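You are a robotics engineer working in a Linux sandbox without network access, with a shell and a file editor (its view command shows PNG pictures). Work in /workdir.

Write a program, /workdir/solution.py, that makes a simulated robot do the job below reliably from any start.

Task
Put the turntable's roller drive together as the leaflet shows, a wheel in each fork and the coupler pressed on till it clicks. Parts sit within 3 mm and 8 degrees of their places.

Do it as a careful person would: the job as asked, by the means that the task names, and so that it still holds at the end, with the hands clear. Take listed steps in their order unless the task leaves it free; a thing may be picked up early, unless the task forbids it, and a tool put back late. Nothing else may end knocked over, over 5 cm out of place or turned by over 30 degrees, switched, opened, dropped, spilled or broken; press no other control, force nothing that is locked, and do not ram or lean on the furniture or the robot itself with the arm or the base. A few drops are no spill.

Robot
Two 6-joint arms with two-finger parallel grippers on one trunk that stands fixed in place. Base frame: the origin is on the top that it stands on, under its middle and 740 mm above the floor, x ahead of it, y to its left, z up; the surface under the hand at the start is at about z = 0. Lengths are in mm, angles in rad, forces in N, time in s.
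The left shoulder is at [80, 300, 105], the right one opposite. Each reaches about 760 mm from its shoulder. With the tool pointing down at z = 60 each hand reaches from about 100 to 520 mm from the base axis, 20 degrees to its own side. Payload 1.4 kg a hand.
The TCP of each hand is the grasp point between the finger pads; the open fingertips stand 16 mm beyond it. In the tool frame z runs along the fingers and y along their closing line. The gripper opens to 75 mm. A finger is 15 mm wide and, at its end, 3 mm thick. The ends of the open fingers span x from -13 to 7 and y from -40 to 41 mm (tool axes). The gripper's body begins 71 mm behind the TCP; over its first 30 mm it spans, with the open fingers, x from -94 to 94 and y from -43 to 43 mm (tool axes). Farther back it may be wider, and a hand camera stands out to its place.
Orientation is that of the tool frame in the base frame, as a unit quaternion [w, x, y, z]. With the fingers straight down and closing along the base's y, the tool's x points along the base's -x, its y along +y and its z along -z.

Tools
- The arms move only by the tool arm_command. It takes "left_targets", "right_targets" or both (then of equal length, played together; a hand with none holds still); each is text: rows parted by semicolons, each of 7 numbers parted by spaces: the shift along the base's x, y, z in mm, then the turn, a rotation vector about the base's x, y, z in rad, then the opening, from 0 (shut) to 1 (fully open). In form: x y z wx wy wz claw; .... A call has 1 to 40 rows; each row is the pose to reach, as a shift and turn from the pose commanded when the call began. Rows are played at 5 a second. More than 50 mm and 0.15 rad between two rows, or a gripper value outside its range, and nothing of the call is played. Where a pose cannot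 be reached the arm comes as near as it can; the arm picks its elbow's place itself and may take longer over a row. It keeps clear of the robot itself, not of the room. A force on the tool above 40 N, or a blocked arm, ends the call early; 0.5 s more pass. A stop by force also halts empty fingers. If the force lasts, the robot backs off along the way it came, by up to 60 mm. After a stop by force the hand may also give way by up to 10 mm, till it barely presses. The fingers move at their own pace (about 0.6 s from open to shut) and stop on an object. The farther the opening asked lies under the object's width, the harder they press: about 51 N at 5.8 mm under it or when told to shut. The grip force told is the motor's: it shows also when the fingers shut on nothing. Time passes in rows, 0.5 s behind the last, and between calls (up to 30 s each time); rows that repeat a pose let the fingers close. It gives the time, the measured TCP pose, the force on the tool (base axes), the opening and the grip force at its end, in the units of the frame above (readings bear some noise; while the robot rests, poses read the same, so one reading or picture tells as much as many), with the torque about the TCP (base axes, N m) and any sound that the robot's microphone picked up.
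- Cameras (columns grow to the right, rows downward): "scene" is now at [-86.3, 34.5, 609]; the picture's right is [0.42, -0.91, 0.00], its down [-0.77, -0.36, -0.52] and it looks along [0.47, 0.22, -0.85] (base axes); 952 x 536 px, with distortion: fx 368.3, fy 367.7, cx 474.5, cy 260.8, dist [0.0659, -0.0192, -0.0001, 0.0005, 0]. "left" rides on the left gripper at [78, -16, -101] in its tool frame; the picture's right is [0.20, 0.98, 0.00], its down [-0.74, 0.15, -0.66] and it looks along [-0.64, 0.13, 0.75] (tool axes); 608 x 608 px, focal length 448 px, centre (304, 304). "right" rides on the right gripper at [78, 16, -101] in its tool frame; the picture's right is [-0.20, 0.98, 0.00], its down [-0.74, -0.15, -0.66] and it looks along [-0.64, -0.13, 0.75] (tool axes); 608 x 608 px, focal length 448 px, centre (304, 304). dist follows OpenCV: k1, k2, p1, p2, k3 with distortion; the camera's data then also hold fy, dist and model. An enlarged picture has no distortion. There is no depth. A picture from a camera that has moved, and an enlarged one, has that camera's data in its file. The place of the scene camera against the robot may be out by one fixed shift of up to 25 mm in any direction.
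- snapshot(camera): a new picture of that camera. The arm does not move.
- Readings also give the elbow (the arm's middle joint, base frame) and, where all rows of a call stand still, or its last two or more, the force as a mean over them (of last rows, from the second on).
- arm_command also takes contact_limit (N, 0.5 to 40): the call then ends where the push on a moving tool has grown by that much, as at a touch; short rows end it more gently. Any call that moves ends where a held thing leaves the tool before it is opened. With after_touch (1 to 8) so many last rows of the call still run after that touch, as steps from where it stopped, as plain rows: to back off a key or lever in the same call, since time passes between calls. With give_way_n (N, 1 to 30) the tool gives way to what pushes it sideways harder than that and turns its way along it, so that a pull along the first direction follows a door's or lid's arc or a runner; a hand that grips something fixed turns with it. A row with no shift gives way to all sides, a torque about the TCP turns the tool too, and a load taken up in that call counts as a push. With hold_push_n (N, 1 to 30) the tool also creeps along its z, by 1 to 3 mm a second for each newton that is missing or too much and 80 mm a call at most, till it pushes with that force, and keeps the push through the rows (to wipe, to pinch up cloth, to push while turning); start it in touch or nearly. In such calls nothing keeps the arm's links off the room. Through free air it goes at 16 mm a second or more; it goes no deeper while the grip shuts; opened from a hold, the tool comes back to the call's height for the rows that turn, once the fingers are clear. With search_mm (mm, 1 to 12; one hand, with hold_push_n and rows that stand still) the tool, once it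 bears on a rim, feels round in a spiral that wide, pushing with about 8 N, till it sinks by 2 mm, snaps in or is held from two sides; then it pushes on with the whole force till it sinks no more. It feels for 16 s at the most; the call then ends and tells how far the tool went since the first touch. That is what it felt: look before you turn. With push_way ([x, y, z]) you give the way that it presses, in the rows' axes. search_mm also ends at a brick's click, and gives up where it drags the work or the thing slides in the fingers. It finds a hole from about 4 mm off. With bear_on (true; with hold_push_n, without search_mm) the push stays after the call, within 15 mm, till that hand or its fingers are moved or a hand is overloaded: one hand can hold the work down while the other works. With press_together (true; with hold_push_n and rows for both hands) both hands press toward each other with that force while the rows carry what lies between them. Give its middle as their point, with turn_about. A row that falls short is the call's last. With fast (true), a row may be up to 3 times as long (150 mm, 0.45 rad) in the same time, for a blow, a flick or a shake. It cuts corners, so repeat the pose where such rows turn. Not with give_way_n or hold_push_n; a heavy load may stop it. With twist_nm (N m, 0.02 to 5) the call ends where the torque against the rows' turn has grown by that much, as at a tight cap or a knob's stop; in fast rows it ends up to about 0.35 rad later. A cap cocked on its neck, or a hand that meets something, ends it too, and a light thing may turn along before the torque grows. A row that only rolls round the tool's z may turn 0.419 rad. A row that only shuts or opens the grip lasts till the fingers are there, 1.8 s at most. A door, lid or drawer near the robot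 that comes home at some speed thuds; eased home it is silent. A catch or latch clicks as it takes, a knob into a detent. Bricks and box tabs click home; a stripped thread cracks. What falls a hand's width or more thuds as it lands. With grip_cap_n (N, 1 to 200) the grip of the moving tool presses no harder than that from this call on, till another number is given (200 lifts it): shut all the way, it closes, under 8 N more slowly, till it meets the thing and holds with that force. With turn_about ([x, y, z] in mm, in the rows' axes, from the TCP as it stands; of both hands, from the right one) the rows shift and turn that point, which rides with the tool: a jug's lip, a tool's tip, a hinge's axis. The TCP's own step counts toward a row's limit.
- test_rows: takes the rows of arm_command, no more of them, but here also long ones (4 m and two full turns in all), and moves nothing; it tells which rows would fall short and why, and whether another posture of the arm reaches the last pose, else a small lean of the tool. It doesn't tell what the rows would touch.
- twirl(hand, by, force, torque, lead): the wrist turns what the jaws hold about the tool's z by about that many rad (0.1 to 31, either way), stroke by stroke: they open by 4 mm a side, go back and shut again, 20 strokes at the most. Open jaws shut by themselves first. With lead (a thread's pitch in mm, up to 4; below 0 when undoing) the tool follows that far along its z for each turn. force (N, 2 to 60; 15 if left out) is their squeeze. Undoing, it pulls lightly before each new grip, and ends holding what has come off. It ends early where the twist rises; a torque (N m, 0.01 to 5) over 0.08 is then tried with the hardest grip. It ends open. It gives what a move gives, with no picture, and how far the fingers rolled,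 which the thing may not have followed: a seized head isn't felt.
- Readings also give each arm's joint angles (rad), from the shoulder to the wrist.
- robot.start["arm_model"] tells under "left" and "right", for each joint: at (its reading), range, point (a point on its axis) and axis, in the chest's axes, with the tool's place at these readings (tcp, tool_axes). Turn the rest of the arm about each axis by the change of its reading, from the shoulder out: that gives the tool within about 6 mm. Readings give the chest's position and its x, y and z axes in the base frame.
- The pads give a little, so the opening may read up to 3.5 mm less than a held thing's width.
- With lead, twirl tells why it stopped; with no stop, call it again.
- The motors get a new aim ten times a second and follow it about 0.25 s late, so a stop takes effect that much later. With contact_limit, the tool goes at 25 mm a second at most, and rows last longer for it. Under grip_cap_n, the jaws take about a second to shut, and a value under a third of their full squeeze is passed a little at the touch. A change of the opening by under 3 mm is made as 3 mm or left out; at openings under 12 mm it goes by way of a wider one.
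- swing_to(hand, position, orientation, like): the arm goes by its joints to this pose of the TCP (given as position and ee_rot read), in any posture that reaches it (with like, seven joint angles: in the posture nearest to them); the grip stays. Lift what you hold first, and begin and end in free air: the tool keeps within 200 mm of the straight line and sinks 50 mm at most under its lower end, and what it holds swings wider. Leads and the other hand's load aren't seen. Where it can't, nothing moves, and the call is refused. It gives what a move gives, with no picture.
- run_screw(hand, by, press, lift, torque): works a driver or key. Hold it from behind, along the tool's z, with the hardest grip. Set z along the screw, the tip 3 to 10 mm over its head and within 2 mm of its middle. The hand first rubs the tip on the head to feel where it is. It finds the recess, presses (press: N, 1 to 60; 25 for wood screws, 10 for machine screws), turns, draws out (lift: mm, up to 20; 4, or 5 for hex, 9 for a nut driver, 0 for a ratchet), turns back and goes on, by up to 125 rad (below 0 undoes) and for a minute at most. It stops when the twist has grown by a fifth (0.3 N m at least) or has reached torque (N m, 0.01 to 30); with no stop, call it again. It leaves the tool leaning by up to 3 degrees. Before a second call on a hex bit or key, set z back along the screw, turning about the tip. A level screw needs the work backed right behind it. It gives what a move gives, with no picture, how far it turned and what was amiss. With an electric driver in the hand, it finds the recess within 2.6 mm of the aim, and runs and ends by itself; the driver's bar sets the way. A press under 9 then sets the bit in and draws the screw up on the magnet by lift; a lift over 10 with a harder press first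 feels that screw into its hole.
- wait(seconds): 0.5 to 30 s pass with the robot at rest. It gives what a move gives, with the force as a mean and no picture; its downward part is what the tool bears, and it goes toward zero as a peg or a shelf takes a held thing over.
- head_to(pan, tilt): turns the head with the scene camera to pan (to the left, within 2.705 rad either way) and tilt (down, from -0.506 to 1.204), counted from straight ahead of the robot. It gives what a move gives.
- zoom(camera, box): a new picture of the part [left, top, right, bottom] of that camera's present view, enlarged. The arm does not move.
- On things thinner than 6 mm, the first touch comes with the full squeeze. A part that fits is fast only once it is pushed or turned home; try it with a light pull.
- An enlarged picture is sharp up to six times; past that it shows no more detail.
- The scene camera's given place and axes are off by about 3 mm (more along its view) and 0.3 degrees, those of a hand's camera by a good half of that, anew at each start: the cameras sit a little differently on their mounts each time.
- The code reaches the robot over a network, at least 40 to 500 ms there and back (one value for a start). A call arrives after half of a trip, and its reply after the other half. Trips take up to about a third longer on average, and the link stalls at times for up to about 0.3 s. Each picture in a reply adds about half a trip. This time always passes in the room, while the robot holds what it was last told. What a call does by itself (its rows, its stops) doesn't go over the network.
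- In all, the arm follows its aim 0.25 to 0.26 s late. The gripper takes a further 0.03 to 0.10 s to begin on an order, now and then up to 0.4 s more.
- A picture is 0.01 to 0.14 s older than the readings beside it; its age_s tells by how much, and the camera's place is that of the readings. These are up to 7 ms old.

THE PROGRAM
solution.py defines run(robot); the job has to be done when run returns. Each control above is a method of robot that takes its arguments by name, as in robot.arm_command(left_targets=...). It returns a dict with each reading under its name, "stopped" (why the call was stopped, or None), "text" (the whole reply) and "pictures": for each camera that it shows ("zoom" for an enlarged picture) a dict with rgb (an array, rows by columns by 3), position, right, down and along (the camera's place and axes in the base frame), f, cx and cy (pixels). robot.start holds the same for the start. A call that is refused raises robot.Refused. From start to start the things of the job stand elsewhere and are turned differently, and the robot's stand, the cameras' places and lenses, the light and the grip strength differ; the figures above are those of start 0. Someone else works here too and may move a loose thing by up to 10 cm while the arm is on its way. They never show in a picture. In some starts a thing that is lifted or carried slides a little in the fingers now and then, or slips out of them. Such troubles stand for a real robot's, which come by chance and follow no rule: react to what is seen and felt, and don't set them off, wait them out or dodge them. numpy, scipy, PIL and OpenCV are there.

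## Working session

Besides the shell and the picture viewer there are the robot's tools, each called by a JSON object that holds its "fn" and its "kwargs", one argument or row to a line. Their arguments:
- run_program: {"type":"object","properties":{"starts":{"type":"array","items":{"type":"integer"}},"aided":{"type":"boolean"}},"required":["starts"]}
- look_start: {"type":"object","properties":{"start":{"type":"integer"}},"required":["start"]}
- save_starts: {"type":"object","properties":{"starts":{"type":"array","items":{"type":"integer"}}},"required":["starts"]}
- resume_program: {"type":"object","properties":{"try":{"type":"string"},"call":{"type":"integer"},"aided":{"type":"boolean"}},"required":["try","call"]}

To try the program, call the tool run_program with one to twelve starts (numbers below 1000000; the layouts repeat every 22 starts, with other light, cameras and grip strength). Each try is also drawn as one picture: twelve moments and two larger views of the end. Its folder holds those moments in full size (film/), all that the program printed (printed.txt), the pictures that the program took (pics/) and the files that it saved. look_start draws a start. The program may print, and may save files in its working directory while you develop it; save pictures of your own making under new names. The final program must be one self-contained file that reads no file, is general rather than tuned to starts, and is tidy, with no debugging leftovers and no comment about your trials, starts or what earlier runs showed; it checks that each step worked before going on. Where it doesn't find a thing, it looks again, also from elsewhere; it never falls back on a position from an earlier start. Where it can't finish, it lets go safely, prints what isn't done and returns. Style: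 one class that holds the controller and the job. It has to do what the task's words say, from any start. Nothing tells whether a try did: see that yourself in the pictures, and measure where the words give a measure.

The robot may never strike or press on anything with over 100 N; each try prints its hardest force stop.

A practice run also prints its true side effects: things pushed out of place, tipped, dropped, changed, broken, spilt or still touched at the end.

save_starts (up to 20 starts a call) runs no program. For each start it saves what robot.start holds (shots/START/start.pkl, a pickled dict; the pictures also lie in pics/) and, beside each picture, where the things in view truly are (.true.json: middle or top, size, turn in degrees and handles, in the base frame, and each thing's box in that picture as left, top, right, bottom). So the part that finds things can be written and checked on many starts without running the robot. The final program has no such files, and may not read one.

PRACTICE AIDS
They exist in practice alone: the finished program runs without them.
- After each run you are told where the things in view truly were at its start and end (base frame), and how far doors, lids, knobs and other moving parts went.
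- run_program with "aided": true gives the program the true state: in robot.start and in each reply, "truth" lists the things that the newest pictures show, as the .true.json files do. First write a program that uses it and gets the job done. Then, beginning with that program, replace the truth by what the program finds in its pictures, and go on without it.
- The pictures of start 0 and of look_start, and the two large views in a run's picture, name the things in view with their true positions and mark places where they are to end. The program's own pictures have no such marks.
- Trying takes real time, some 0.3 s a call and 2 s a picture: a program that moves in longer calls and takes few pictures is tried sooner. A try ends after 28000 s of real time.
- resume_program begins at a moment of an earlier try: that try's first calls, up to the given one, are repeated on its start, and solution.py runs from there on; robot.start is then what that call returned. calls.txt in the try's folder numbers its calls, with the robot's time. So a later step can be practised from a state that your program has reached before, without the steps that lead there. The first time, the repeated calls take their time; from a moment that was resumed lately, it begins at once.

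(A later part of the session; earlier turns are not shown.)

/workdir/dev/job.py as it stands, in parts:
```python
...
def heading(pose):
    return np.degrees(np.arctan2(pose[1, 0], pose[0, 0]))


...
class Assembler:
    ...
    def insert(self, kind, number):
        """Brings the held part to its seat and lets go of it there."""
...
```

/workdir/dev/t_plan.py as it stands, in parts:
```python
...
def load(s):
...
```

```bash
cd /workdir/runs/012_start1; grep -v TRUTH log.txt | cut -c1-170 | sed -n 151,262p
```

```text
[112 147s]    follow l [315.86  20.33  52.65] err [-0.61  0.23 -1.63] dq [-0.  4.  1.  0. -2.  0.] F [-0.1, 0.6, -1.9] w 21.1
[113 147s]    fit wheel 0.92 [315.12  19.57  52.14] h40.7 t[-1.57  3.57] moved [-0.25 -0.33 -0.07] [-3.03 -2.46 -0.14]
[113 147s]    held [-0.55  0.08 12.03] [   0.42    0.   -179.69] skew 0.4
[113 147s] insert wheel 0
[115 160s]    follow l [408.39 367.59  96.72] err [ 0.92 -0.35  0.87] dq [ 3. -4.  2. -5.  5.  5.] F [2.4, 0.3, 1.1] w 21.1
[115 160s] descend left  
[116 160s]    fit plinth 0.64 [326.3  371.77  32.56] h7.4 t[-4.02 -0.39] moved [-2.37  5.89 -2.57] [ 0.23 -4.1   3.26]
[116 160s]    bias [ 0.3   0.43  0.57  2.06  2.18 -0.27] plinth [307.27 366.85  35.58] h7.5 t[-0.5  -0.09]
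[117 160s]    fit wheel 0.94 [394.44 363.28  93.47] h-178.3 t[ 3.43 -1.78] moved [ 0.28  0.08 -0.52] [ 1.88  0.25 -0.05]
[117 160s]    held [-0.86  0.16 12.54] [   0.11    0.   -179.74] skew 0.3
[117 160s]    fit roller guide 0.84 [308.07 367.58  47.62] h1.4 t[1.54 0.25] moved [ 1.16  0.73 -0.18] [-0.2   2.07 -3.47]
[118 163s]    follow l [386.68 369.14  71.46] err [-0.06 -0.18 -1.07] dq [ 1.  2.  1. -1.  0. -1.] F [4.2, 0.8, 0.7] w 21.1
[119 163s]    fit plinth 0.66 [307.54 366.05  34.86] h8.5 t[-0.99 -1.4 ] moved [ 0.28 -0.79 -0.71] [ 1.3  -0.51  1.  ]
[119 163s]    bias [-1.45  0.53  0.79  2.54  1.45 -0.2 ] plinth [302.38 369.96  34.88] h10.3 t[-0.32 -0.55]
[120 163s]    fit wheel 0.98 [382.99 376.33  69.56] h-177.0 t[ 2.38 -1.03] moved [-0.08 -0.04  0.12] [ 2.22  0.1  -0.22]
[120 163s]    held [-0.77  0.12 12.42] [   0.14    0.   -179.62] skew 0.4
[120 163s]    fit roller guide 0.89 [304.79 371.83  47.95] h3.4 t[3.27 0.97] moved [1.61 1.19 1.02] [-1.12  1.57 -0.83]
[121 166s]    follow l [382.1  375.36  61.3 ] err [-1.2  -0.94  2.01] dq [  2. -12.   8.  -2.  -0.  -0.] F [-2.0, 0.0, 0.3] w 21.1
[122 167s]    follow l [380.85 376.1   57.9 ] err [-2.45 -0.2  -1.39] dq [-1.  5.  1.  7. -0. -0.] F [-2.0, -0.9, -0.7] w 21.1
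[123 168s]    follow l [383.72 375.8   58.91] err [ 0.41 -0.5  -0.38] dq [ 2.  3. -3.  1. -0. -2.] F [1.8, 0.1, -0.1] w 21.1
[124 169s]    follow l [384.71 377.31  59.07] err [ 1.4   1.01 -0.23] dq [-1.  0. -1. -6.  2. -0.] F [1.8, 0.3, 0.4] w 21.1
[125 170s]    follow l [383.42 375.1   59.45] err [ 0.12 -1.2   0.16] dq [ 2.  0. -1.  1. -3. -0.] F [0.3, -0.2, 0.2] w 21.1
[126 170s]    fit plinth 0.71 [301.47 368.38  35.47] h10.1 t[-0.01 -0.59] moved [-0.91 -1.58  0.59] [ 0.04  0.31 -0.2 ]
[126 170s]    bias [-2.23  0.6   0.82  2.54  1.17 -0.72] plinth [300.38 371.78  35.08] h10.4 t[ 0.02 -0.27]
[127 170s]    fit wheel 0.85 [383.35 379.21  58.31] h-176.2 t[ 3.53 -0.92] moved [-0.16 -0.01  0.32] [2.44 0.24 0.13]
[127 170s]    held [-0.6   0.11 12.11] [   0.01    0.   -179.89] skew 0.1
[127 170s]    fit roller guide 0.93 [302.87 373.93  48.69] h3.3 t[3.78 1.63] moved [0.   0.21 0.57] [-0.38  0.18 -0.09]
[128 173s]    follow l [380.12 378.94  59.71] err [-1.36  0.59  0.74] dq [-2. -3.  2.  4.  1. -3.] F [-3.2, 0.1, -1.4] w 21.1
[129 174s]    follow l [382.63 377.89  59.17] err [ 1.15 -0.47  0.2 ] dq [ 2. -3.  2. -5.  1.  3.] F [-2.2, 0.3, -0.3] w 21.1
[130 175s]    follow l [381.83 379.45  59.97] err [0.35 1.09 1.  ] dq [ -3.   6. -12.  11.  -1.  -6.] F [-3.0, -0.8, -1.4] w 21.1
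[131 176s]    follow l [381.91 379.9   57.31] err [ 0.43  1.55 -1.67] dq [-2.  3.  2. -5.  4. -3.] F [1.4, 1.4, -0.4] w 21.1
[132 177s]    follow l [380.9  376.36  57.71] err [-0.58 -2.   -1.26] dq [ 2.  3.  2.  2. -5.  4.] F [-0.6, -0.1, -0.8] w 21.1
[133 177s]    fit plinth 0.72 [300.55 371.69  34.96] h10.4 t[ 0.04 -0.22] moved [ 0.17 -0.09 -0.12] [-0.05  0.02 -0.02]
[133 177s]    bias [-2.44  0.59  0.82  2.56  1.07 -0.92] plinth [300.28 372.59  34.98] h10.4 t[ 0.02 -0.11]
[134 177s]    fit wheel 0.92 [381.67 377.48  57.06] h-176.6 t[4.1  1.76] moved [ 0.01  0.   -0.01] [ 0.35  0.04 -0.04]
[134 177s]    held [-0.6   0.11 12.12] [  -0.02   -0.   -179.88] skew 0.1
[134 177s]    fit roller guide 0.89 [302.76 374.76  48.54] h3.4 t[3.93 1.71] moved [-0.01 -0.01 -0.05] [0.08 0.15 0.04]
[135 180s]    follow l [381.78 380.95  58.6 ] err [ 0.44  1.73 -0.01] dq [-3.  0. -1. -2.  2. -5.] F [-1.1, -0.8, -0.5] w 21.1
[136 181s]    follow l [380.32 377.98  58.59] err [-1.02 -1.24 -0.03] dq [ 1.  0.  1.  4. -3.  3.] F [0.7, 0.2, -0.2] w 21.1
[137 182s]    follow l [381.87 380.52  58.62] err [0.53 1.3  0.  ] dq [-1.  0. -1. -2.  4. -2.] F [-0.1, 0.1, -0.7] w 21.1
[138 183s]    follow l [380.03 378.37  59.17] err [-1.31 -0.84  0.55] dq [ 1.  0. -1.  7.  0.  5.] F [1.3, 0.2, -0.4] w 21.1
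[139 185s]    follow l [381.34 380.6   58.71] err [-0.    1.38  0.1 ] dq [-4.  0. -1. -0. -1. -4.] F [1.4, 0.5, 0.2] w 21.1
[140 185s]    fit plinth 0.72 [300.81 374.    34.62] h10.7 t[-0.14 -0.13] moved [ 0.53  1.41 -0.36] [ 0.02 -0.16  0.28]
[140 185s]    bias [-2.45  0.57  0.84  2.65  1.03 -0.96] plinth [300.28 373.9   34.89] h10.7 t[-0.06 -0.07]
[141 185s]    fit wheel 0.92 [381.9  380.66  58.13] h-176.6 t[ 4.14 -0.  ] moved [ 0.01  0.02 -0.03] [1.81 0.19 0.  ]
[141 185s]    held [-0.62  0.13 12.15] [  0.14  -0.   179.98] skew 0.1
[141 185s]    fit roller guide 0.92 [302.71 376.05  48.8 ] h3.6 t[3.88 1.9 ] moved [-0.01 -0.04  0.35] [-0.13  0.03 -0.02]
[142 187s]    follow l [380.24 380.2   52.53] err [-1.03 -0.59  1.59] dq [-0. -4.  0.  5. -2.  1.] F [0.7, -0.6, 4.4] w 21.1
[143 188s]    follow l [380.57 381.14  52.61] err [-0.69  0.35  1.67] dq [-0. -3. -2.  5.  2. -2.] F [-3.8, -0.4, 0.7] w 21.1
[144 189s]    follow l [380.96 379.35  52.41] err [-0.3  -1.44  1.47] dq [ 3. -4.  0.  3. -2.  1.] F [-0.9, 0.1, 2.8] w 21.1
[145 191s]    follow l [381.11 381.27  52.8 ] err [-0.16  0.48  1.86] dq [-0. -4. -2.  3.  2. -2.] F [-0.9, -1.3, -0.2] w 21.1
[146 192s]    follow l [380.88 379.76  52.41] err [-0.39 -1.03  1.47] dq [ 2. -4.  0.  3. -2. -1.] F [0.6, -0.1, 4.0] w 21.1
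[147 192s]    fit plinth 0.74 [300.33 372.99  34.44] h10.7 t[ 0.01 -0.21] moved [ 0.05 -0.91 -0.46] [0.15 0.07 0.05]
[147 192s]    bias [-2.49  0.51  0.83  2.73  0.93 -0.95] plinth [300.14 372.71  34.86] h10.8 t[-0.01 -0.12]
[148 192s]    fit wheel 0.99 [381.73 379.73  52.15] h-176.7 t[3.76 1.83] moved [-0.01 -0.02  0.03] [ 0.25 -0.04 -0.19]
[148 192s]    held [-0.6   0.1  12.12] [  -0.06   -0.   -179.84] skew 0.2
[148 192s]    fit roller guide 0.87 [302.91 375.33  48.06] h2.9 t[4.63 2.3 ] moved [ 0.33  0.47 -0.71] [-0.5   0.68 -0.74]
[149 194s]    follow l [380.31 379.07  53.24] err [-1.12 -0.08  4.09] dq [ 1. -9. -3. 10.  2. -0.] F [-2.5, -0.4, 1.4] w 21.1
[150 195s]    follow l [381.12 379.83  52.98] err [-0.31  0.67  3.83] dq [-2. -9. -3.  6.  0.  2.] F [-0.3, -0.6, 4.3] w 21.1
[151 197s]    follow l [380.72 379.17  52.61] err [-0.71  0.01  3.47] dq [ 1. -9. -1.  6.  2. -0.] F [-0.5, -0.2, 6.5] w 21.1
[152 198s]    follow l [380.56 379.78  52.6 ] err [-0.87  0.63  3.46] dq [-2. -9. -1.  6.  0. -0.] F [-0.1, -0.5, 6.1] w 21.1
[153 199s]    follow l [380.8  378.82  52.6 ] err [-0.63 -0.33  3.46] dq [ 1. -9. -1.  6.  0. -0.] F [-0.2, 1.0, 6.3] w 21.1
[154 199s]    fit plinth 0.75 [300.17 372.26  34.86] h10.6 t[ 0.05 -0.02] moved [ 0.03 -0.46 -0.01] [-0.09  0.06 -0.17]
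[154 199s]    bias [-2.5   0.49  0.82  2.74  0.92 -0.96] plinth [300.24 372.29  34.97] h10.6 t[ 0.01 -0.02]
[155 199s]    fit wheel 0.98 [381.9  379.    52.07] h-177.1 t[4.44 2.02] moved [-0.    0.    0.01] [0.22 0.06 0.  ]
[155 199s]    held [-0.6   0.11 12.11] [  -0.13   -0.   -179.86] skew 0.2
[155 199s]    fit roller guide 0.86 [303.08 374.86  48.05] h2.8 t[4.69 2.5 ] moved [ 0.06 -0.07 -0.11] [-0.11  0.03  0.06]
[156 202s]    follow l [381.32 379.51  53.12] err [-0.28  1.02  4.08] dq [ -2. -10.  -3.   6.   1.  -4.] F [-0.8, 0.4, 4.7] w 21.1
[157 203s]    follow l [381.49 378.78  53.12] err [-0.11  0.29  4.09] dq [  0. -10.  -3.   6.   1.  -2.] F [-0.3, 0.4, 6.6] w 21.1
[158 204s]    follow l [380.77 379.29  52.75] err [-0.83  0.8   3.72] dq [ -2. -10.  -1.   6.   1.  -2.] F [0.2, 0.1, 6.6] w 21.1
[159 205s]    follow l [381.49 378.73  53.12] err [-0.11  0.24  4.09] dq [  0. -10.  -3.   6.   1.  -1.] F [-1.6, 0.2, 5.6] w 21.1
[160 206s]    follow l [381.33 379.42  53.12] err [-0.27  0.93  4.09] dq [ -2. -10.  -3.   6.   1.  -2.] F [0.5, 0.4, 5.9] w 21.1
[161 206s]    fit plinth 0.73 [300.62 372.83  35.21] h10.7 t[-0.11  0.03] moved [0.38 0.53 0.24] [-0.05 -0.13  0.12]
[161 206s]    bias [-2.49  0.52  0.85  2.74  0.94 -0.95] plinth [300.4  372.8   35.04] h10.7 t[-0.04  0.02]
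[162 206s]    fit wheel 0.97 [382.16 379.54  52.16] h-177.2 t[4.5  1.67] moved [-0.    0.    0.02] [ 0.66  0.13 -0.03]
[162 206s]    held [-0.59  0.11 12.09] [  -0.29   -0.   -179.89] skew 0.2
[162 206s]    fit roller guide 0.87 [303.3  375.28  48.13] h2.8 t[4.61 2.5 ] moved [ 0.08 -0.1   0.01] [ 0.05 -0.03 -0.04]
[163 209s]    follow l [381.17 379.22  52.84] err [-0.64  0.21  3.63] dq [-0. -8. -4.  8.  1. -1.] F [0.1, 0.3, 6.7] w 21.1
[164 210s]    follow l [381.09 379.21  52.34] err [-0.72  0.19  3.13] dq [-0. -8. -2.  6.  1. -1.] F [1.5, 1.3, 8.7] w 21.1
[165 211s]    follow l [380.77 378.45  52.47] err [-1.04 -0.56  3.26] dq [ 2. -8. -2.  8.  1. -1.] F [-0.8, -0.2, 6.9] w 21.1
[166 212s]    follow l [380.53 379.42  52.47] err [-1.28  0.4   3.26] dq [-1. -8. -2.  8.  1. -1.] F [1.5, -0.2, 7.5] w 21.1
[167 213s]    follow l [380.77 378.41  52.47] err [-1.04 -0.61  3.26] dq [ 2. -8. -2.  8.  1.  0.] F [0.5, 0.8, 7.8] w 21.1
[168 213s]    fit plinth 0.73 [300.08 372.06  34.83] h10.6 t[0.07 0.08] moved [-0.32 -0.74 -0.21] [-0.06  0.1  -0.11]
[168 213s]    bias [-2.48  0.49  0.83  2.73  0.97 -0.94] plinth [300.25 372.15  34.97] h10.6 t[0.02 0.04]
[169 213s]    fit wheel 0.97 [381.96 378.62  52.03] h-177.3 t[4.7  1.63] moved [-0.01 -0.01  0.02] [ 0.73  0.18 -0.11]
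[169 213s]    held [-0.58  0.1  12.08] [  -0.52   -0.   -179.84] skew 0.4
[169 213s]    fit roller guide 0.88 [303.15 374.54  48.03] h2.7 t[4.62 2.46] moved [-0.02 -0.09 -0.03] [ 0.05 -0.05 -0.01]
[170 216s]    follow l [380.93 378.49  52.69] err [-0.75  0.37  3.6 ] dq [-1. -4. -8. 13.  2. -1.] F [1.4, 1.1, 7.8] w 21.1
[171 217s]    follow l [381.41 378.6   52.56] err [-0.26  0.48  3.47] dq [-1. -4. -8. 11.  2. -1.] F [1.5, 1.5, 8.9] w 21.1
[172 218s]    follow l [381.14 378.54  52.37] err [-0.54  0.42  3.29] dq [-1. -4. -7. 11.  2. -1.] F [1.6, 0.6, 8.6] w 21.1
[173 219s]    follow l [381.14 378.54  52.37] err [-0.54  0.42  3.29] dq [-1. -4. -7. 11.  2. -1.] F [1.1, 0.1, 8.7] w 21.1
[174 220s]    follow l [381.14 378.54  52.37] err [-0.54  0.42  3.29] dq [-1. -4. -7. 11.  2. -1.] F [2.2, 0.9, 8.3] w 21.1
[175 220s]    fit plinth 0.74 [300.71 372.44  34.56] h10.6 t[-0.04  0.03] moved [ 0.46  0.29 -0.42] [ 0.01 -0.06 -0.  ]
[175 220s]    bias [-2.48  0.45  0.82  2.79  0.99 -0.94] plinth [300.53 372.46  34.9 ] h10.6 t[-0.03  0.01]
[176 220s]    fit wheel 0.98 [381.98 378.69  52.06] h-177.2 t[4.85 1.12] moved [-0.01  0.01  0.02] [ 1.22  0.23 -0.05]
[176 220s]    held [-0.57  0.11 12.05] [  -0.79   -0.   -179.89] skew 0.5
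[176 220s]    fit roller guide 0.87 [303.32 374.77  47.93] h2.6 t[4.53 2.45] moved [-0.09 -0.08 -0.03] [-0.03 -0.05 -0.09]
[177 223s]    follow l [380.92 378.32  53.3 ] err [-0.96  0.1   4.21] dq [ -0. -10.  -2.   9.   1.  -1.] F [3.7, 1.7, 9.0] w 21.1
[178 224s]    follow l [380.49 377.45  52.81] err [-1.38 -0.76  3.72] dq [ 2. -8. -2. 11.  1.  1.] F [1.2, 1.8, 8.6] w 21.1
[179 225s]    follow l [380.02 379.49  52.81] err [-1.86  1.27  3.72] dq [-3. -8. -2. 11.  3. -1.] F [0.6, -0.8, 7.0] w 21.1
[180 226s]    follow l [380.49 377.45  52.81] err [-1.38 -0.76  3.72] dq [ 2. -8. -2. 11.  1.  1.] F [0.6, 2.4, 8.1] w 21.1
[181 228s]    follow l [380.1  379.14  52.8 ] err [-1.78  0.93  3.71] dq [-3. -8. -2. 11.  1. -1.] F [0.2, -0.3, 7.9] w 21.1
[182 228s]    fit plinth 0.74 [299.8  372.99  35.11] h10.7 t[0.07 0.09] moved [-0.72  0.53  0.22] [-0.08  0.1   0.14]
[182 228s]    bias [-2.48  0.45  0.81  2.75  1.03 -0.95] plinth [300.02 373.21  35.04] h10.7 t[0.03 0.04]
[183 228s]    fit wheel 0.97 [381.31 379.45  52.2 ] h-177.3 t[4.67 1.17] moved [-0.02 -0.01  0.04] [ 1.19  0.18 -0.14]
[183 228s]    held [-0.55  0.1  12.02] [  -0.98   -0.   -179.86] skew 0.6
[183 228s]    fit roller guide 0.87 [302.82 375.49  47.99] h2.7 t[4.53 2.54] moved [-0.01 -0.04 -0.07] [-0.06 -0.05 -0.09]
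[184 230s]    follow l [380.78 379.44  52.67] err [-0.62  0.46 12.08] dq [ -0. -11. -32.  42.   3.   1.] F [2.7, 0.0, 9.8] w 21.1
[185 232s]    follow l [380.48 378.71  52.73] err [-0.92 -0.26 12.14] dq [  3. -18. -23.  35.   5.   1.] F [3.3, 1.3, 10.9] w 21.1
[186 233s]    follow l [380.75 379.8   52.73] err [-0.64  0.82 12.14] dq [ -0. -20. -21.  31.   5.   1.] F [2.9, 0.2, 11.1] w 21.1
[187 234s]    follow l [380.55 379.41  52.54] err [-0.84  0.43 11.95] dq [  1. -20. -20.  31.   5.   1.] F [2.5, -0.2, 11.1] w 21.1
[188 236s]    follow l [380.24 379.67  52.54] err [-1.16  0.7  11.94] dq [ -0. -23. -16.  28.   5.   1.] F [1.8, 1.6, 9.6] w 21.1
```

```bash
cd /workdir; cat > dev/cat.py <<'E'
import sys,cv2,numpy as np,glob
# usage: cat.py RUN cols name...   (names are overlay prefixes); writes dev/a.png
run,cols=sys.argv[1],int(sys.argv[2]); ims=[]
for n in sys.argv[3:]:
    for f in sorted(glob.glob(f'/workdir/runs/{run}/ov/{n.zfill(4) if n.isdigit() else n}*')):
        im=cv2.imread(f); im=cv2.resize(im,(int(im.shape[1]*608/im.shape[0]),608))
        ims+= [im[:,:608],im[:,608:]] if im.shape[1]==1216 else [im[:,(im.shape[1]-608)//2:][:,:608]]
while len(ims)%cols: ims.append(ims[0]*0)
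cv2.imwrite('/workdir/dev/a.png',np.vstack([np.hstack(ims[i:i+cols]) for i in range(0,len(ims),cols)]))
E
python dev/cat.py 012_start1 3 51 116 140 141_ 0141
```

```text
(no output)
```

View /workdir/dev/a.png

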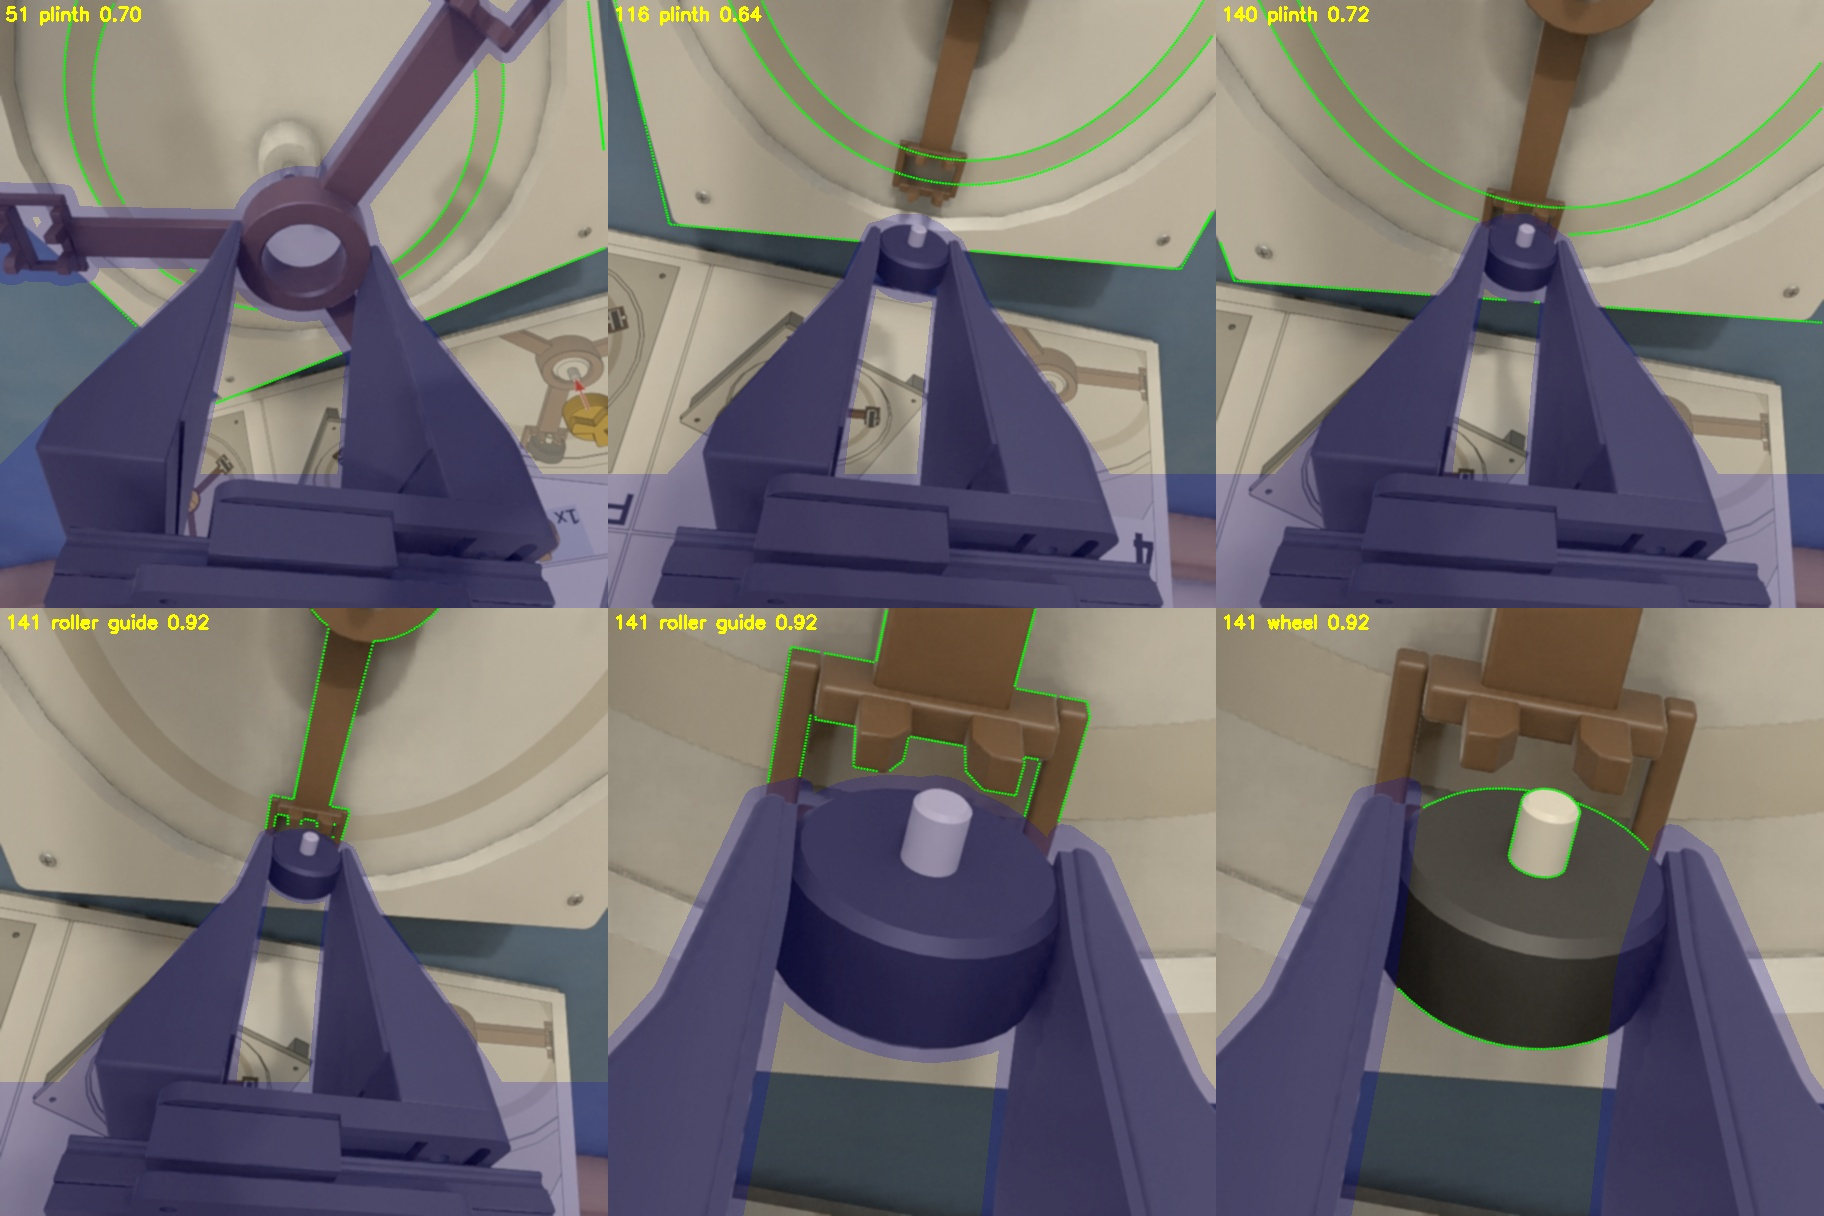

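```bash
cd /workdir/runs/012_start1; ls pics | head -8; ls pics | wc -l; sed -n 1,12p calls.txt | cut -c1-150; cat pics/$(ls pics | grep left.json | head -1); grep TRUTH log.txt | tail -3; grep -v TRUTH log.txt | cut -c1-170 | sed -n '/release left/,$p' | tail -42 | grep -v follow; python - <<'E'
import json
for t in json.load(open('/workdir/shots/1/pics/000_scene.true.json'))['things']: print(t)
E
```

```text
000_left.json
000_left.png
000_right.json
000_right.png
000_scene.json
000_scene.png
006_scene.json
006_scene.png
270
1 1.1 s swing_to
2 6.9 s arm_command
3 8.1 s swing_to
4 11.4 s arm_command
5 11.8 s snapshot
6 17.1 s arm_command
7 17.6 s snapshot
8 18.2 s zoom
9 18.9 s snapshot
10 19.8 s snapshot
11 20.7 s zoom
12 21.7 s zoom
{"position": [112.4, 613.0, 213.6], "right": [-0.2081, 0.978, 0.0168], "down": [0.7384, 0.1459, 0.6584], "along": [0.6415, 0.1493, -0.7524], "f": 447.8, "cx": 304.0, "cy": 304.0, "age_s": 0.104}[319 392s]    TRUTH pli[323, 360, 30]-80/0 gui[340, 362, 42]-86/0 whe[404, 365, 45]-176/18 whe[348, 156, 50]-34/1 cou[394, 78, 9]179/0
[325 402s]    TRUTH pli[323, 360, 30]-80/0 gui[340, 362, 42]-86/0 whe[404, 365, 45]-176/18 whe[312, 128, 11]-33/0 cou[394, 78, 9]179/0
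[329 406s]    TRUTH pli[323, 360, 30]-80/0 gui[340, 362, 42]-86/0 whe[404, 365, 45]-176/18 whe[312, 128, 11]-33/0 cou[394, 78, 9]179/0
[322 398s] release left
[323 400s] grip left 32 -> 32.0 0.2
[324 402s] fetch wheel 
[324 402s] find wheel
[326 402s]    fit wheel 0.99 [321.24 134.77   8.2 ] h147.5 t[3.14 4.16] moved [ 2.24  0.77 -2.8 ] [-3.95  3.41  7.56]
[326 402s]    plan left cost 19.3 lean 0 q [ 0.56  0.34  1.65  1.16  1.57 -0.  ]
[326 402s]    plan right cost inf lean 45 q [0.8  0.64 1.3  1.43 0.83 2.03]
[326 402s] pick left wheel  
[327 405s] grip left 36 -> 35.9 0.1
[327 405s]    plan left cost 19.3 lean 0 q [ 0.56  0.34  1.65  1.16  1.57 -0.  ]
[330 406s]    fit wheel 0.98 [306.5  140.76  11.49] h149.6 t[ 1.33 -5.45] moved [-0.5   0.76  0.49] [5.56 0.88 9.41]
[330 406s]    fit wheel 0.98 [306.52 140.75  11.44] h149.6 t[5.99 2.47] moved [-0.48 -0.75  0.44] [ -3.01   5.76 -10.26]
[330 406s]    plan left cost 20.0 lean 4 q [0.57 0.34 1.65 1.22 1.57 0.04]
[330 406s] descend left  
[331 406s]    fit wheel 0.99 [306.89 140.58  11.47] h149.6 t[ 2.68 -3.05] moved [-0.04  0.05 -0.01] [ 1.1  -0.62 -0.09]
[333 410s]    fit wheel 1.00 [309.6  139.22  11.45] h149.7 t[ 0.89 -5.5 ] moved [ 2.26 -1.12 -0.05] [ 3.61 -2.34 -0.12]
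[338 416s]    fit wheel 0.97 [311.9  139.19  12.35] h150.1 t[ 2.65 -2.1 ] moved [1.86 0.2  0.88] [ 0.38 -0.34  0.34]
[344 422s]    fit wheel 0.97 [311.82 140.69  11.58] h150.2 t[ 2.42 -2.94] moved [-0.38  1.65 -0.43] [ 1.3  -0.45 -0.02]
[346 424s]    fit wheel 0.97 [312.45 139.83  11.35] h150.2 t[ 2.75 -1.87] moved [ 0.13 -0.59 -0.19] [ 0.15 -0.24 -0.02]
[347 427s] grip left 0 -> 21.1 20.9
[349 428s]    fit wheel 0.99 [311.96 140.02  52.3 ] h149.9 t[7.43 5.87] moved [ 1.7  -0.89  2.45] [-7.74  4.02  0.54]
[349 428s]    held [-1.68  0.08  8.97] [ -0.64   0.   179.89] skew 0.4
[349 428s] insert wheel 0
[349 428s] !! TROUBLE in insert the left arm has no clear posture for its next step
[349 428s] END real 431 s, cpu 22
{'name': 'turntable plinth', 'centre': [323.0, 360.0, 30.0], 'size': [230.0, 230.0, 60.0], 'yaw': -80.0, 'tilt': 0, 'foot_top_z': [0.0, 60.0], 'box': [379, 168, 556, 310]}
{'name': 'roller guide', 'centre': [353.0, 619.0, 8.0], 'size': [169.0, 146.0, 16.0], 'yaw': 25.0, 'tilt': 0, 'foot_top_z': [0.0, 16.0], 'box': [356, 148, 423, 207]}
{'name': 'turntable wheel', 'centre': [308.0, 21.0, 11.0], 'size': [21.0, 22.0, 22.0], 'yaw': 44.0, 'tilt': 0, 'foot_top_z': [0.0, 22.0], 'box': [640, 340, 657, 354]}
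{'name': 'turntable wheel', 'centre': [206.0, 163.0, 11.0], 'size': [21.0, 22.0, 22.0], 'yaw': -41.0, 'tilt': 0, 'foot_top_z': [0.0, 22.0], 'box': [523, 337, 538, 353]}
{'name': 'drive coupler', 'centre': [394.0, 78.0, 9.0], 'size': [34.0, 34.0, 18.0], 'yaw': 179.0, 'tilt': 0, 'foot_top_z': [0.0, 18.0], 'box': [624, 278, 648, 301]}
{'name': 'wheel rest', 'centre': [232.0, 15.0, 4.0], 'size': [120.0, 32.0, 8.0], 'yaw': -90.0, 'tilt': 0, 'foot_top_z': [0.0, 8.0], 'box': [585, 357, 678, 428]}
```

```bash
cd /workdir/runs; python - <<'E'
import cv2,numpy as np
a=cv2.imread('012_start1/pics/078_left.png'); b=cv2.imread('012_start1/pics/117_left.png')
import glob; print(sorted(glob.glob('012_start1/pics/*.png'))[30:50])
f=lambda im:cv2.resize(np.clip((im/255.)**1.0*330-40,0,255).astype('uint8'),None,fx=1.5,fy=1.5,interpolation=cv2.INTER_CUBIC)
cv2.imwrite('../dev/a.png',np.hstack([f(a),f(b)]))
E
```

```text
['012_start1/pics/073_left.png', '012_start1/pics/074_zoom.png', '012_start1/pics/080_left.png', '012_start1/pics/081_zoom.png', '012_start1/pics/083_left.png', '012_start1/pics/084_zoom.png', '012_start1/pics/086_left.png', '012_start1/pics/088_zoom.png', '012_start1/pics/091_left.png', '012_start1/pics/092_zoom.png', '012_start1/pics/094_scene.png', '012_start1/pics/095_zoom.png', '012_start1/pics/096_zoom.png', '012_start1/pics/100_left.png', '012_start1/pics/101_zoom.png', '012_start1/pics/102_zoom.png', '012_start1/pics/104_zoom.png', '012_start1/pics/110_zoom.png', '012_start1/pics/112_zoom.png', '012_start1/pics/119_zoom.png'][ WARN:0@0.006] global loadsave.cpp:275 findDecoder imread_('012_start1/pics/078_left.png'): can't open/read file: check file path/integrity
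[ WARN:0@0.006] global loadsave.cpp:275 findDecoder imread_('012_start1/pics/117_left.png'): can't open/read file: check file path/integrity
Traceback (most recent call last):
  File "<stdin>", line 5, in <module>
  File "<stdin>", line 4, in <lambda>
TypeError: unsupported operand type(s) for /: 'NoneType' and 'float'
```

View /workdir/dev/a.png

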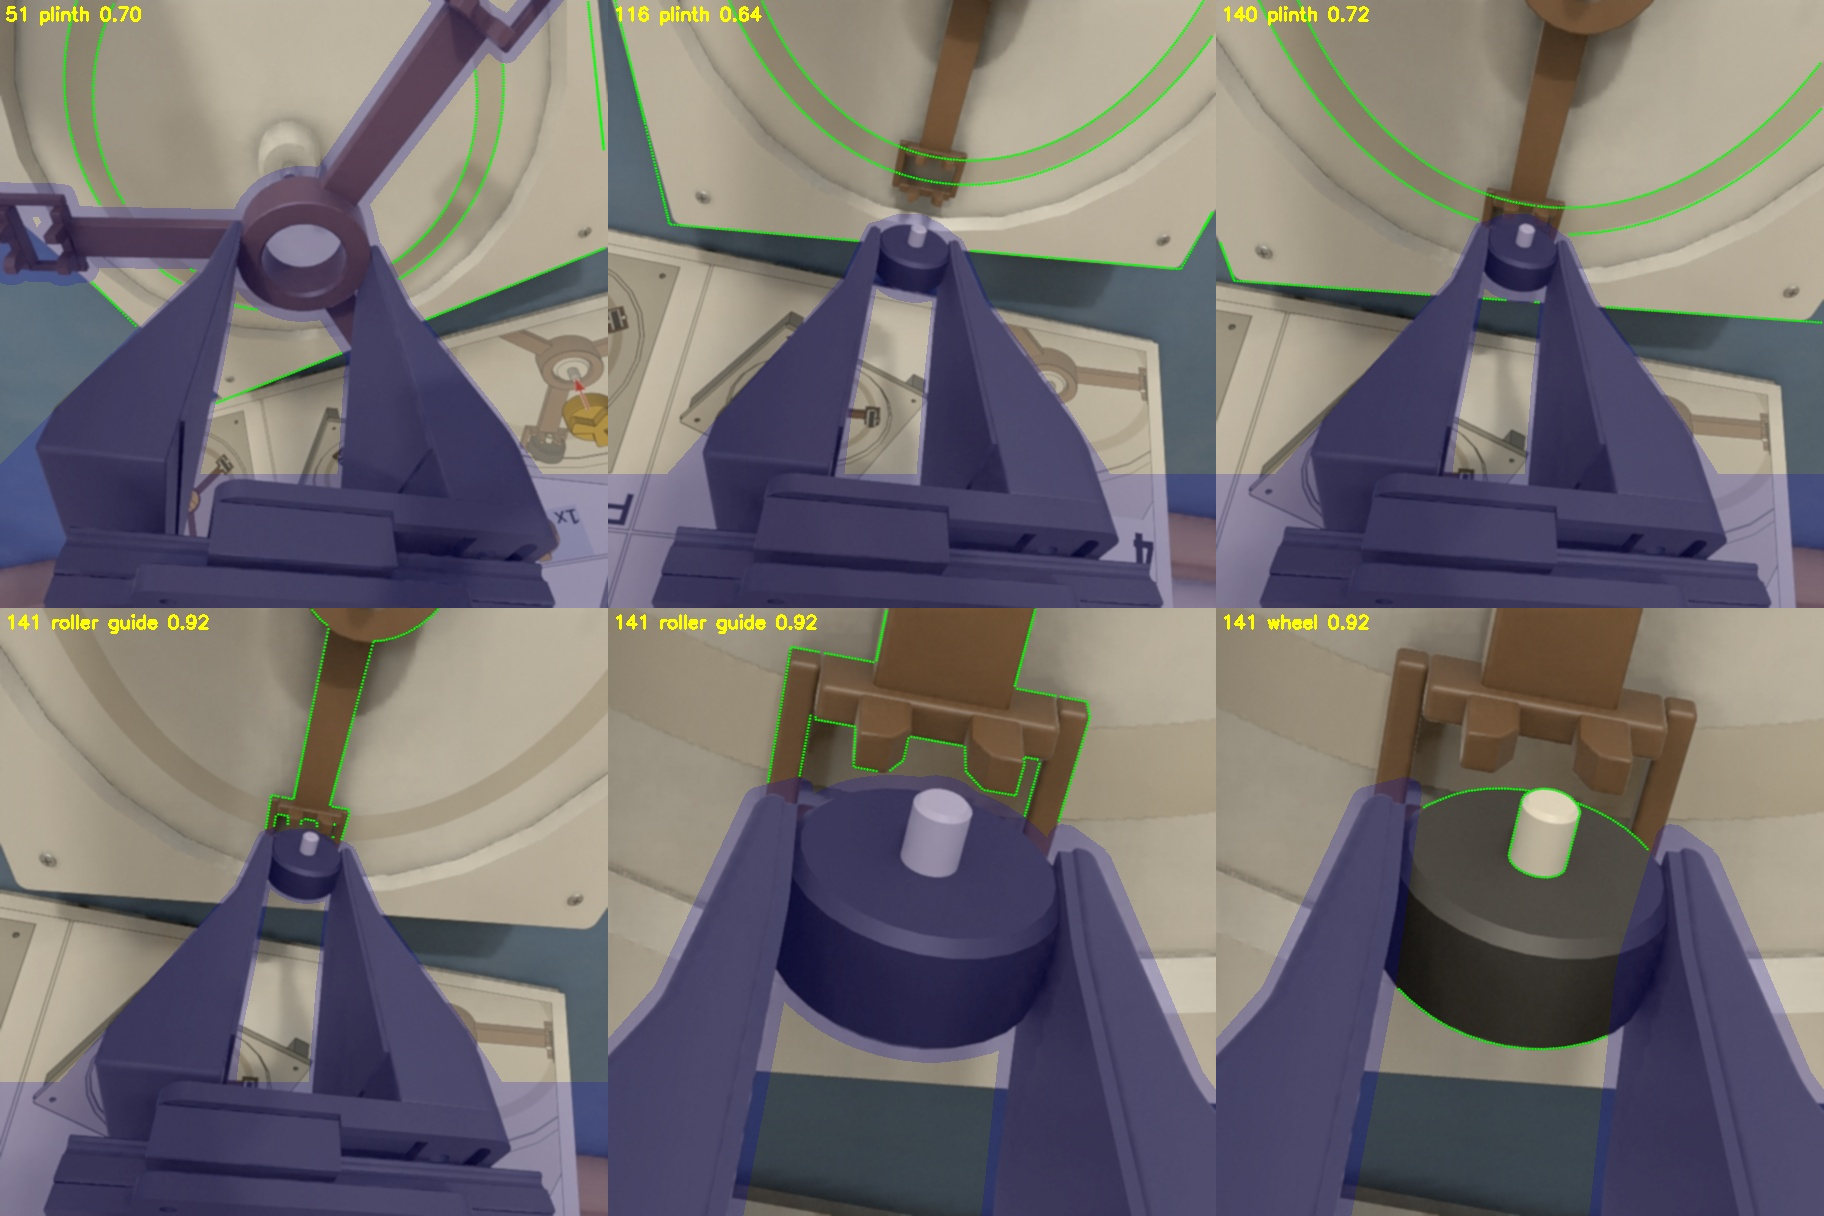

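```bash
cd /workdir; cat > dev/rep.py <<'E'
import sys,glob,json,pickle,os; sys.path.insert(0,'/workdir/dev')
from job import *
import job as J
np.set_printoptions(precision=2,suppress=True,linewidth=200)
def pics(run):
    calls=[l.split() for l in open(f'/workdir/runs/{run}/calls.txt')]
    n=[int(c[0]) for c in calls if c[3] in('snapshot','zoom')]
    fs=sorted((f for f in glob.glob(f'/workdir/runs/{run}/pics/*.png') if not os.path.basename(f).startswith('000')),key=lambda f:int(os.path.basename(f).split('_')[0]))
    assert len(n)==len(fs),(len(n),len(fs)); return dict(zip(n,fs))
def pic(f):
    p=json.load(open(f[:-4]+'.json')); p['rgb']=cv2.imread(f)[...,::-1].copy(); return p
def pz(T): return '%s h%.1f t%s' % (T[:3, 3], heading(T), np.degrees(T[:2, 2]))
E
python - <<'E'
import sys; sys.path.insert(0,'/workdir/dev')
from rep import *
P=pics('012_start1'); print([k for k in P if 'left' in P[k]])
f=lambda n:cv2.resize(np.clip((cv2.imread(P[n])/255.)*400-60,0,255).astype('uint8'),None,fx=1.4,fy=1.4,interpolation=cv2.INTER_CUBIC)[:620]
cv2.imwrite('dev/a.png',np.hstack([f(77),f(116)]))
E
```

```text
[7, 9, 16, 20, 51, 54, 57, 61, 67, 70, 73, 77, 84, 116, 119, 126, 133, 140, 147, 154, 161, 168, 175, 182, 189, 196, 203, 210, 217, 223, 227, 234, 250, 253, 259, 266, 273, 280, 287, 294, 307, 329]
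```

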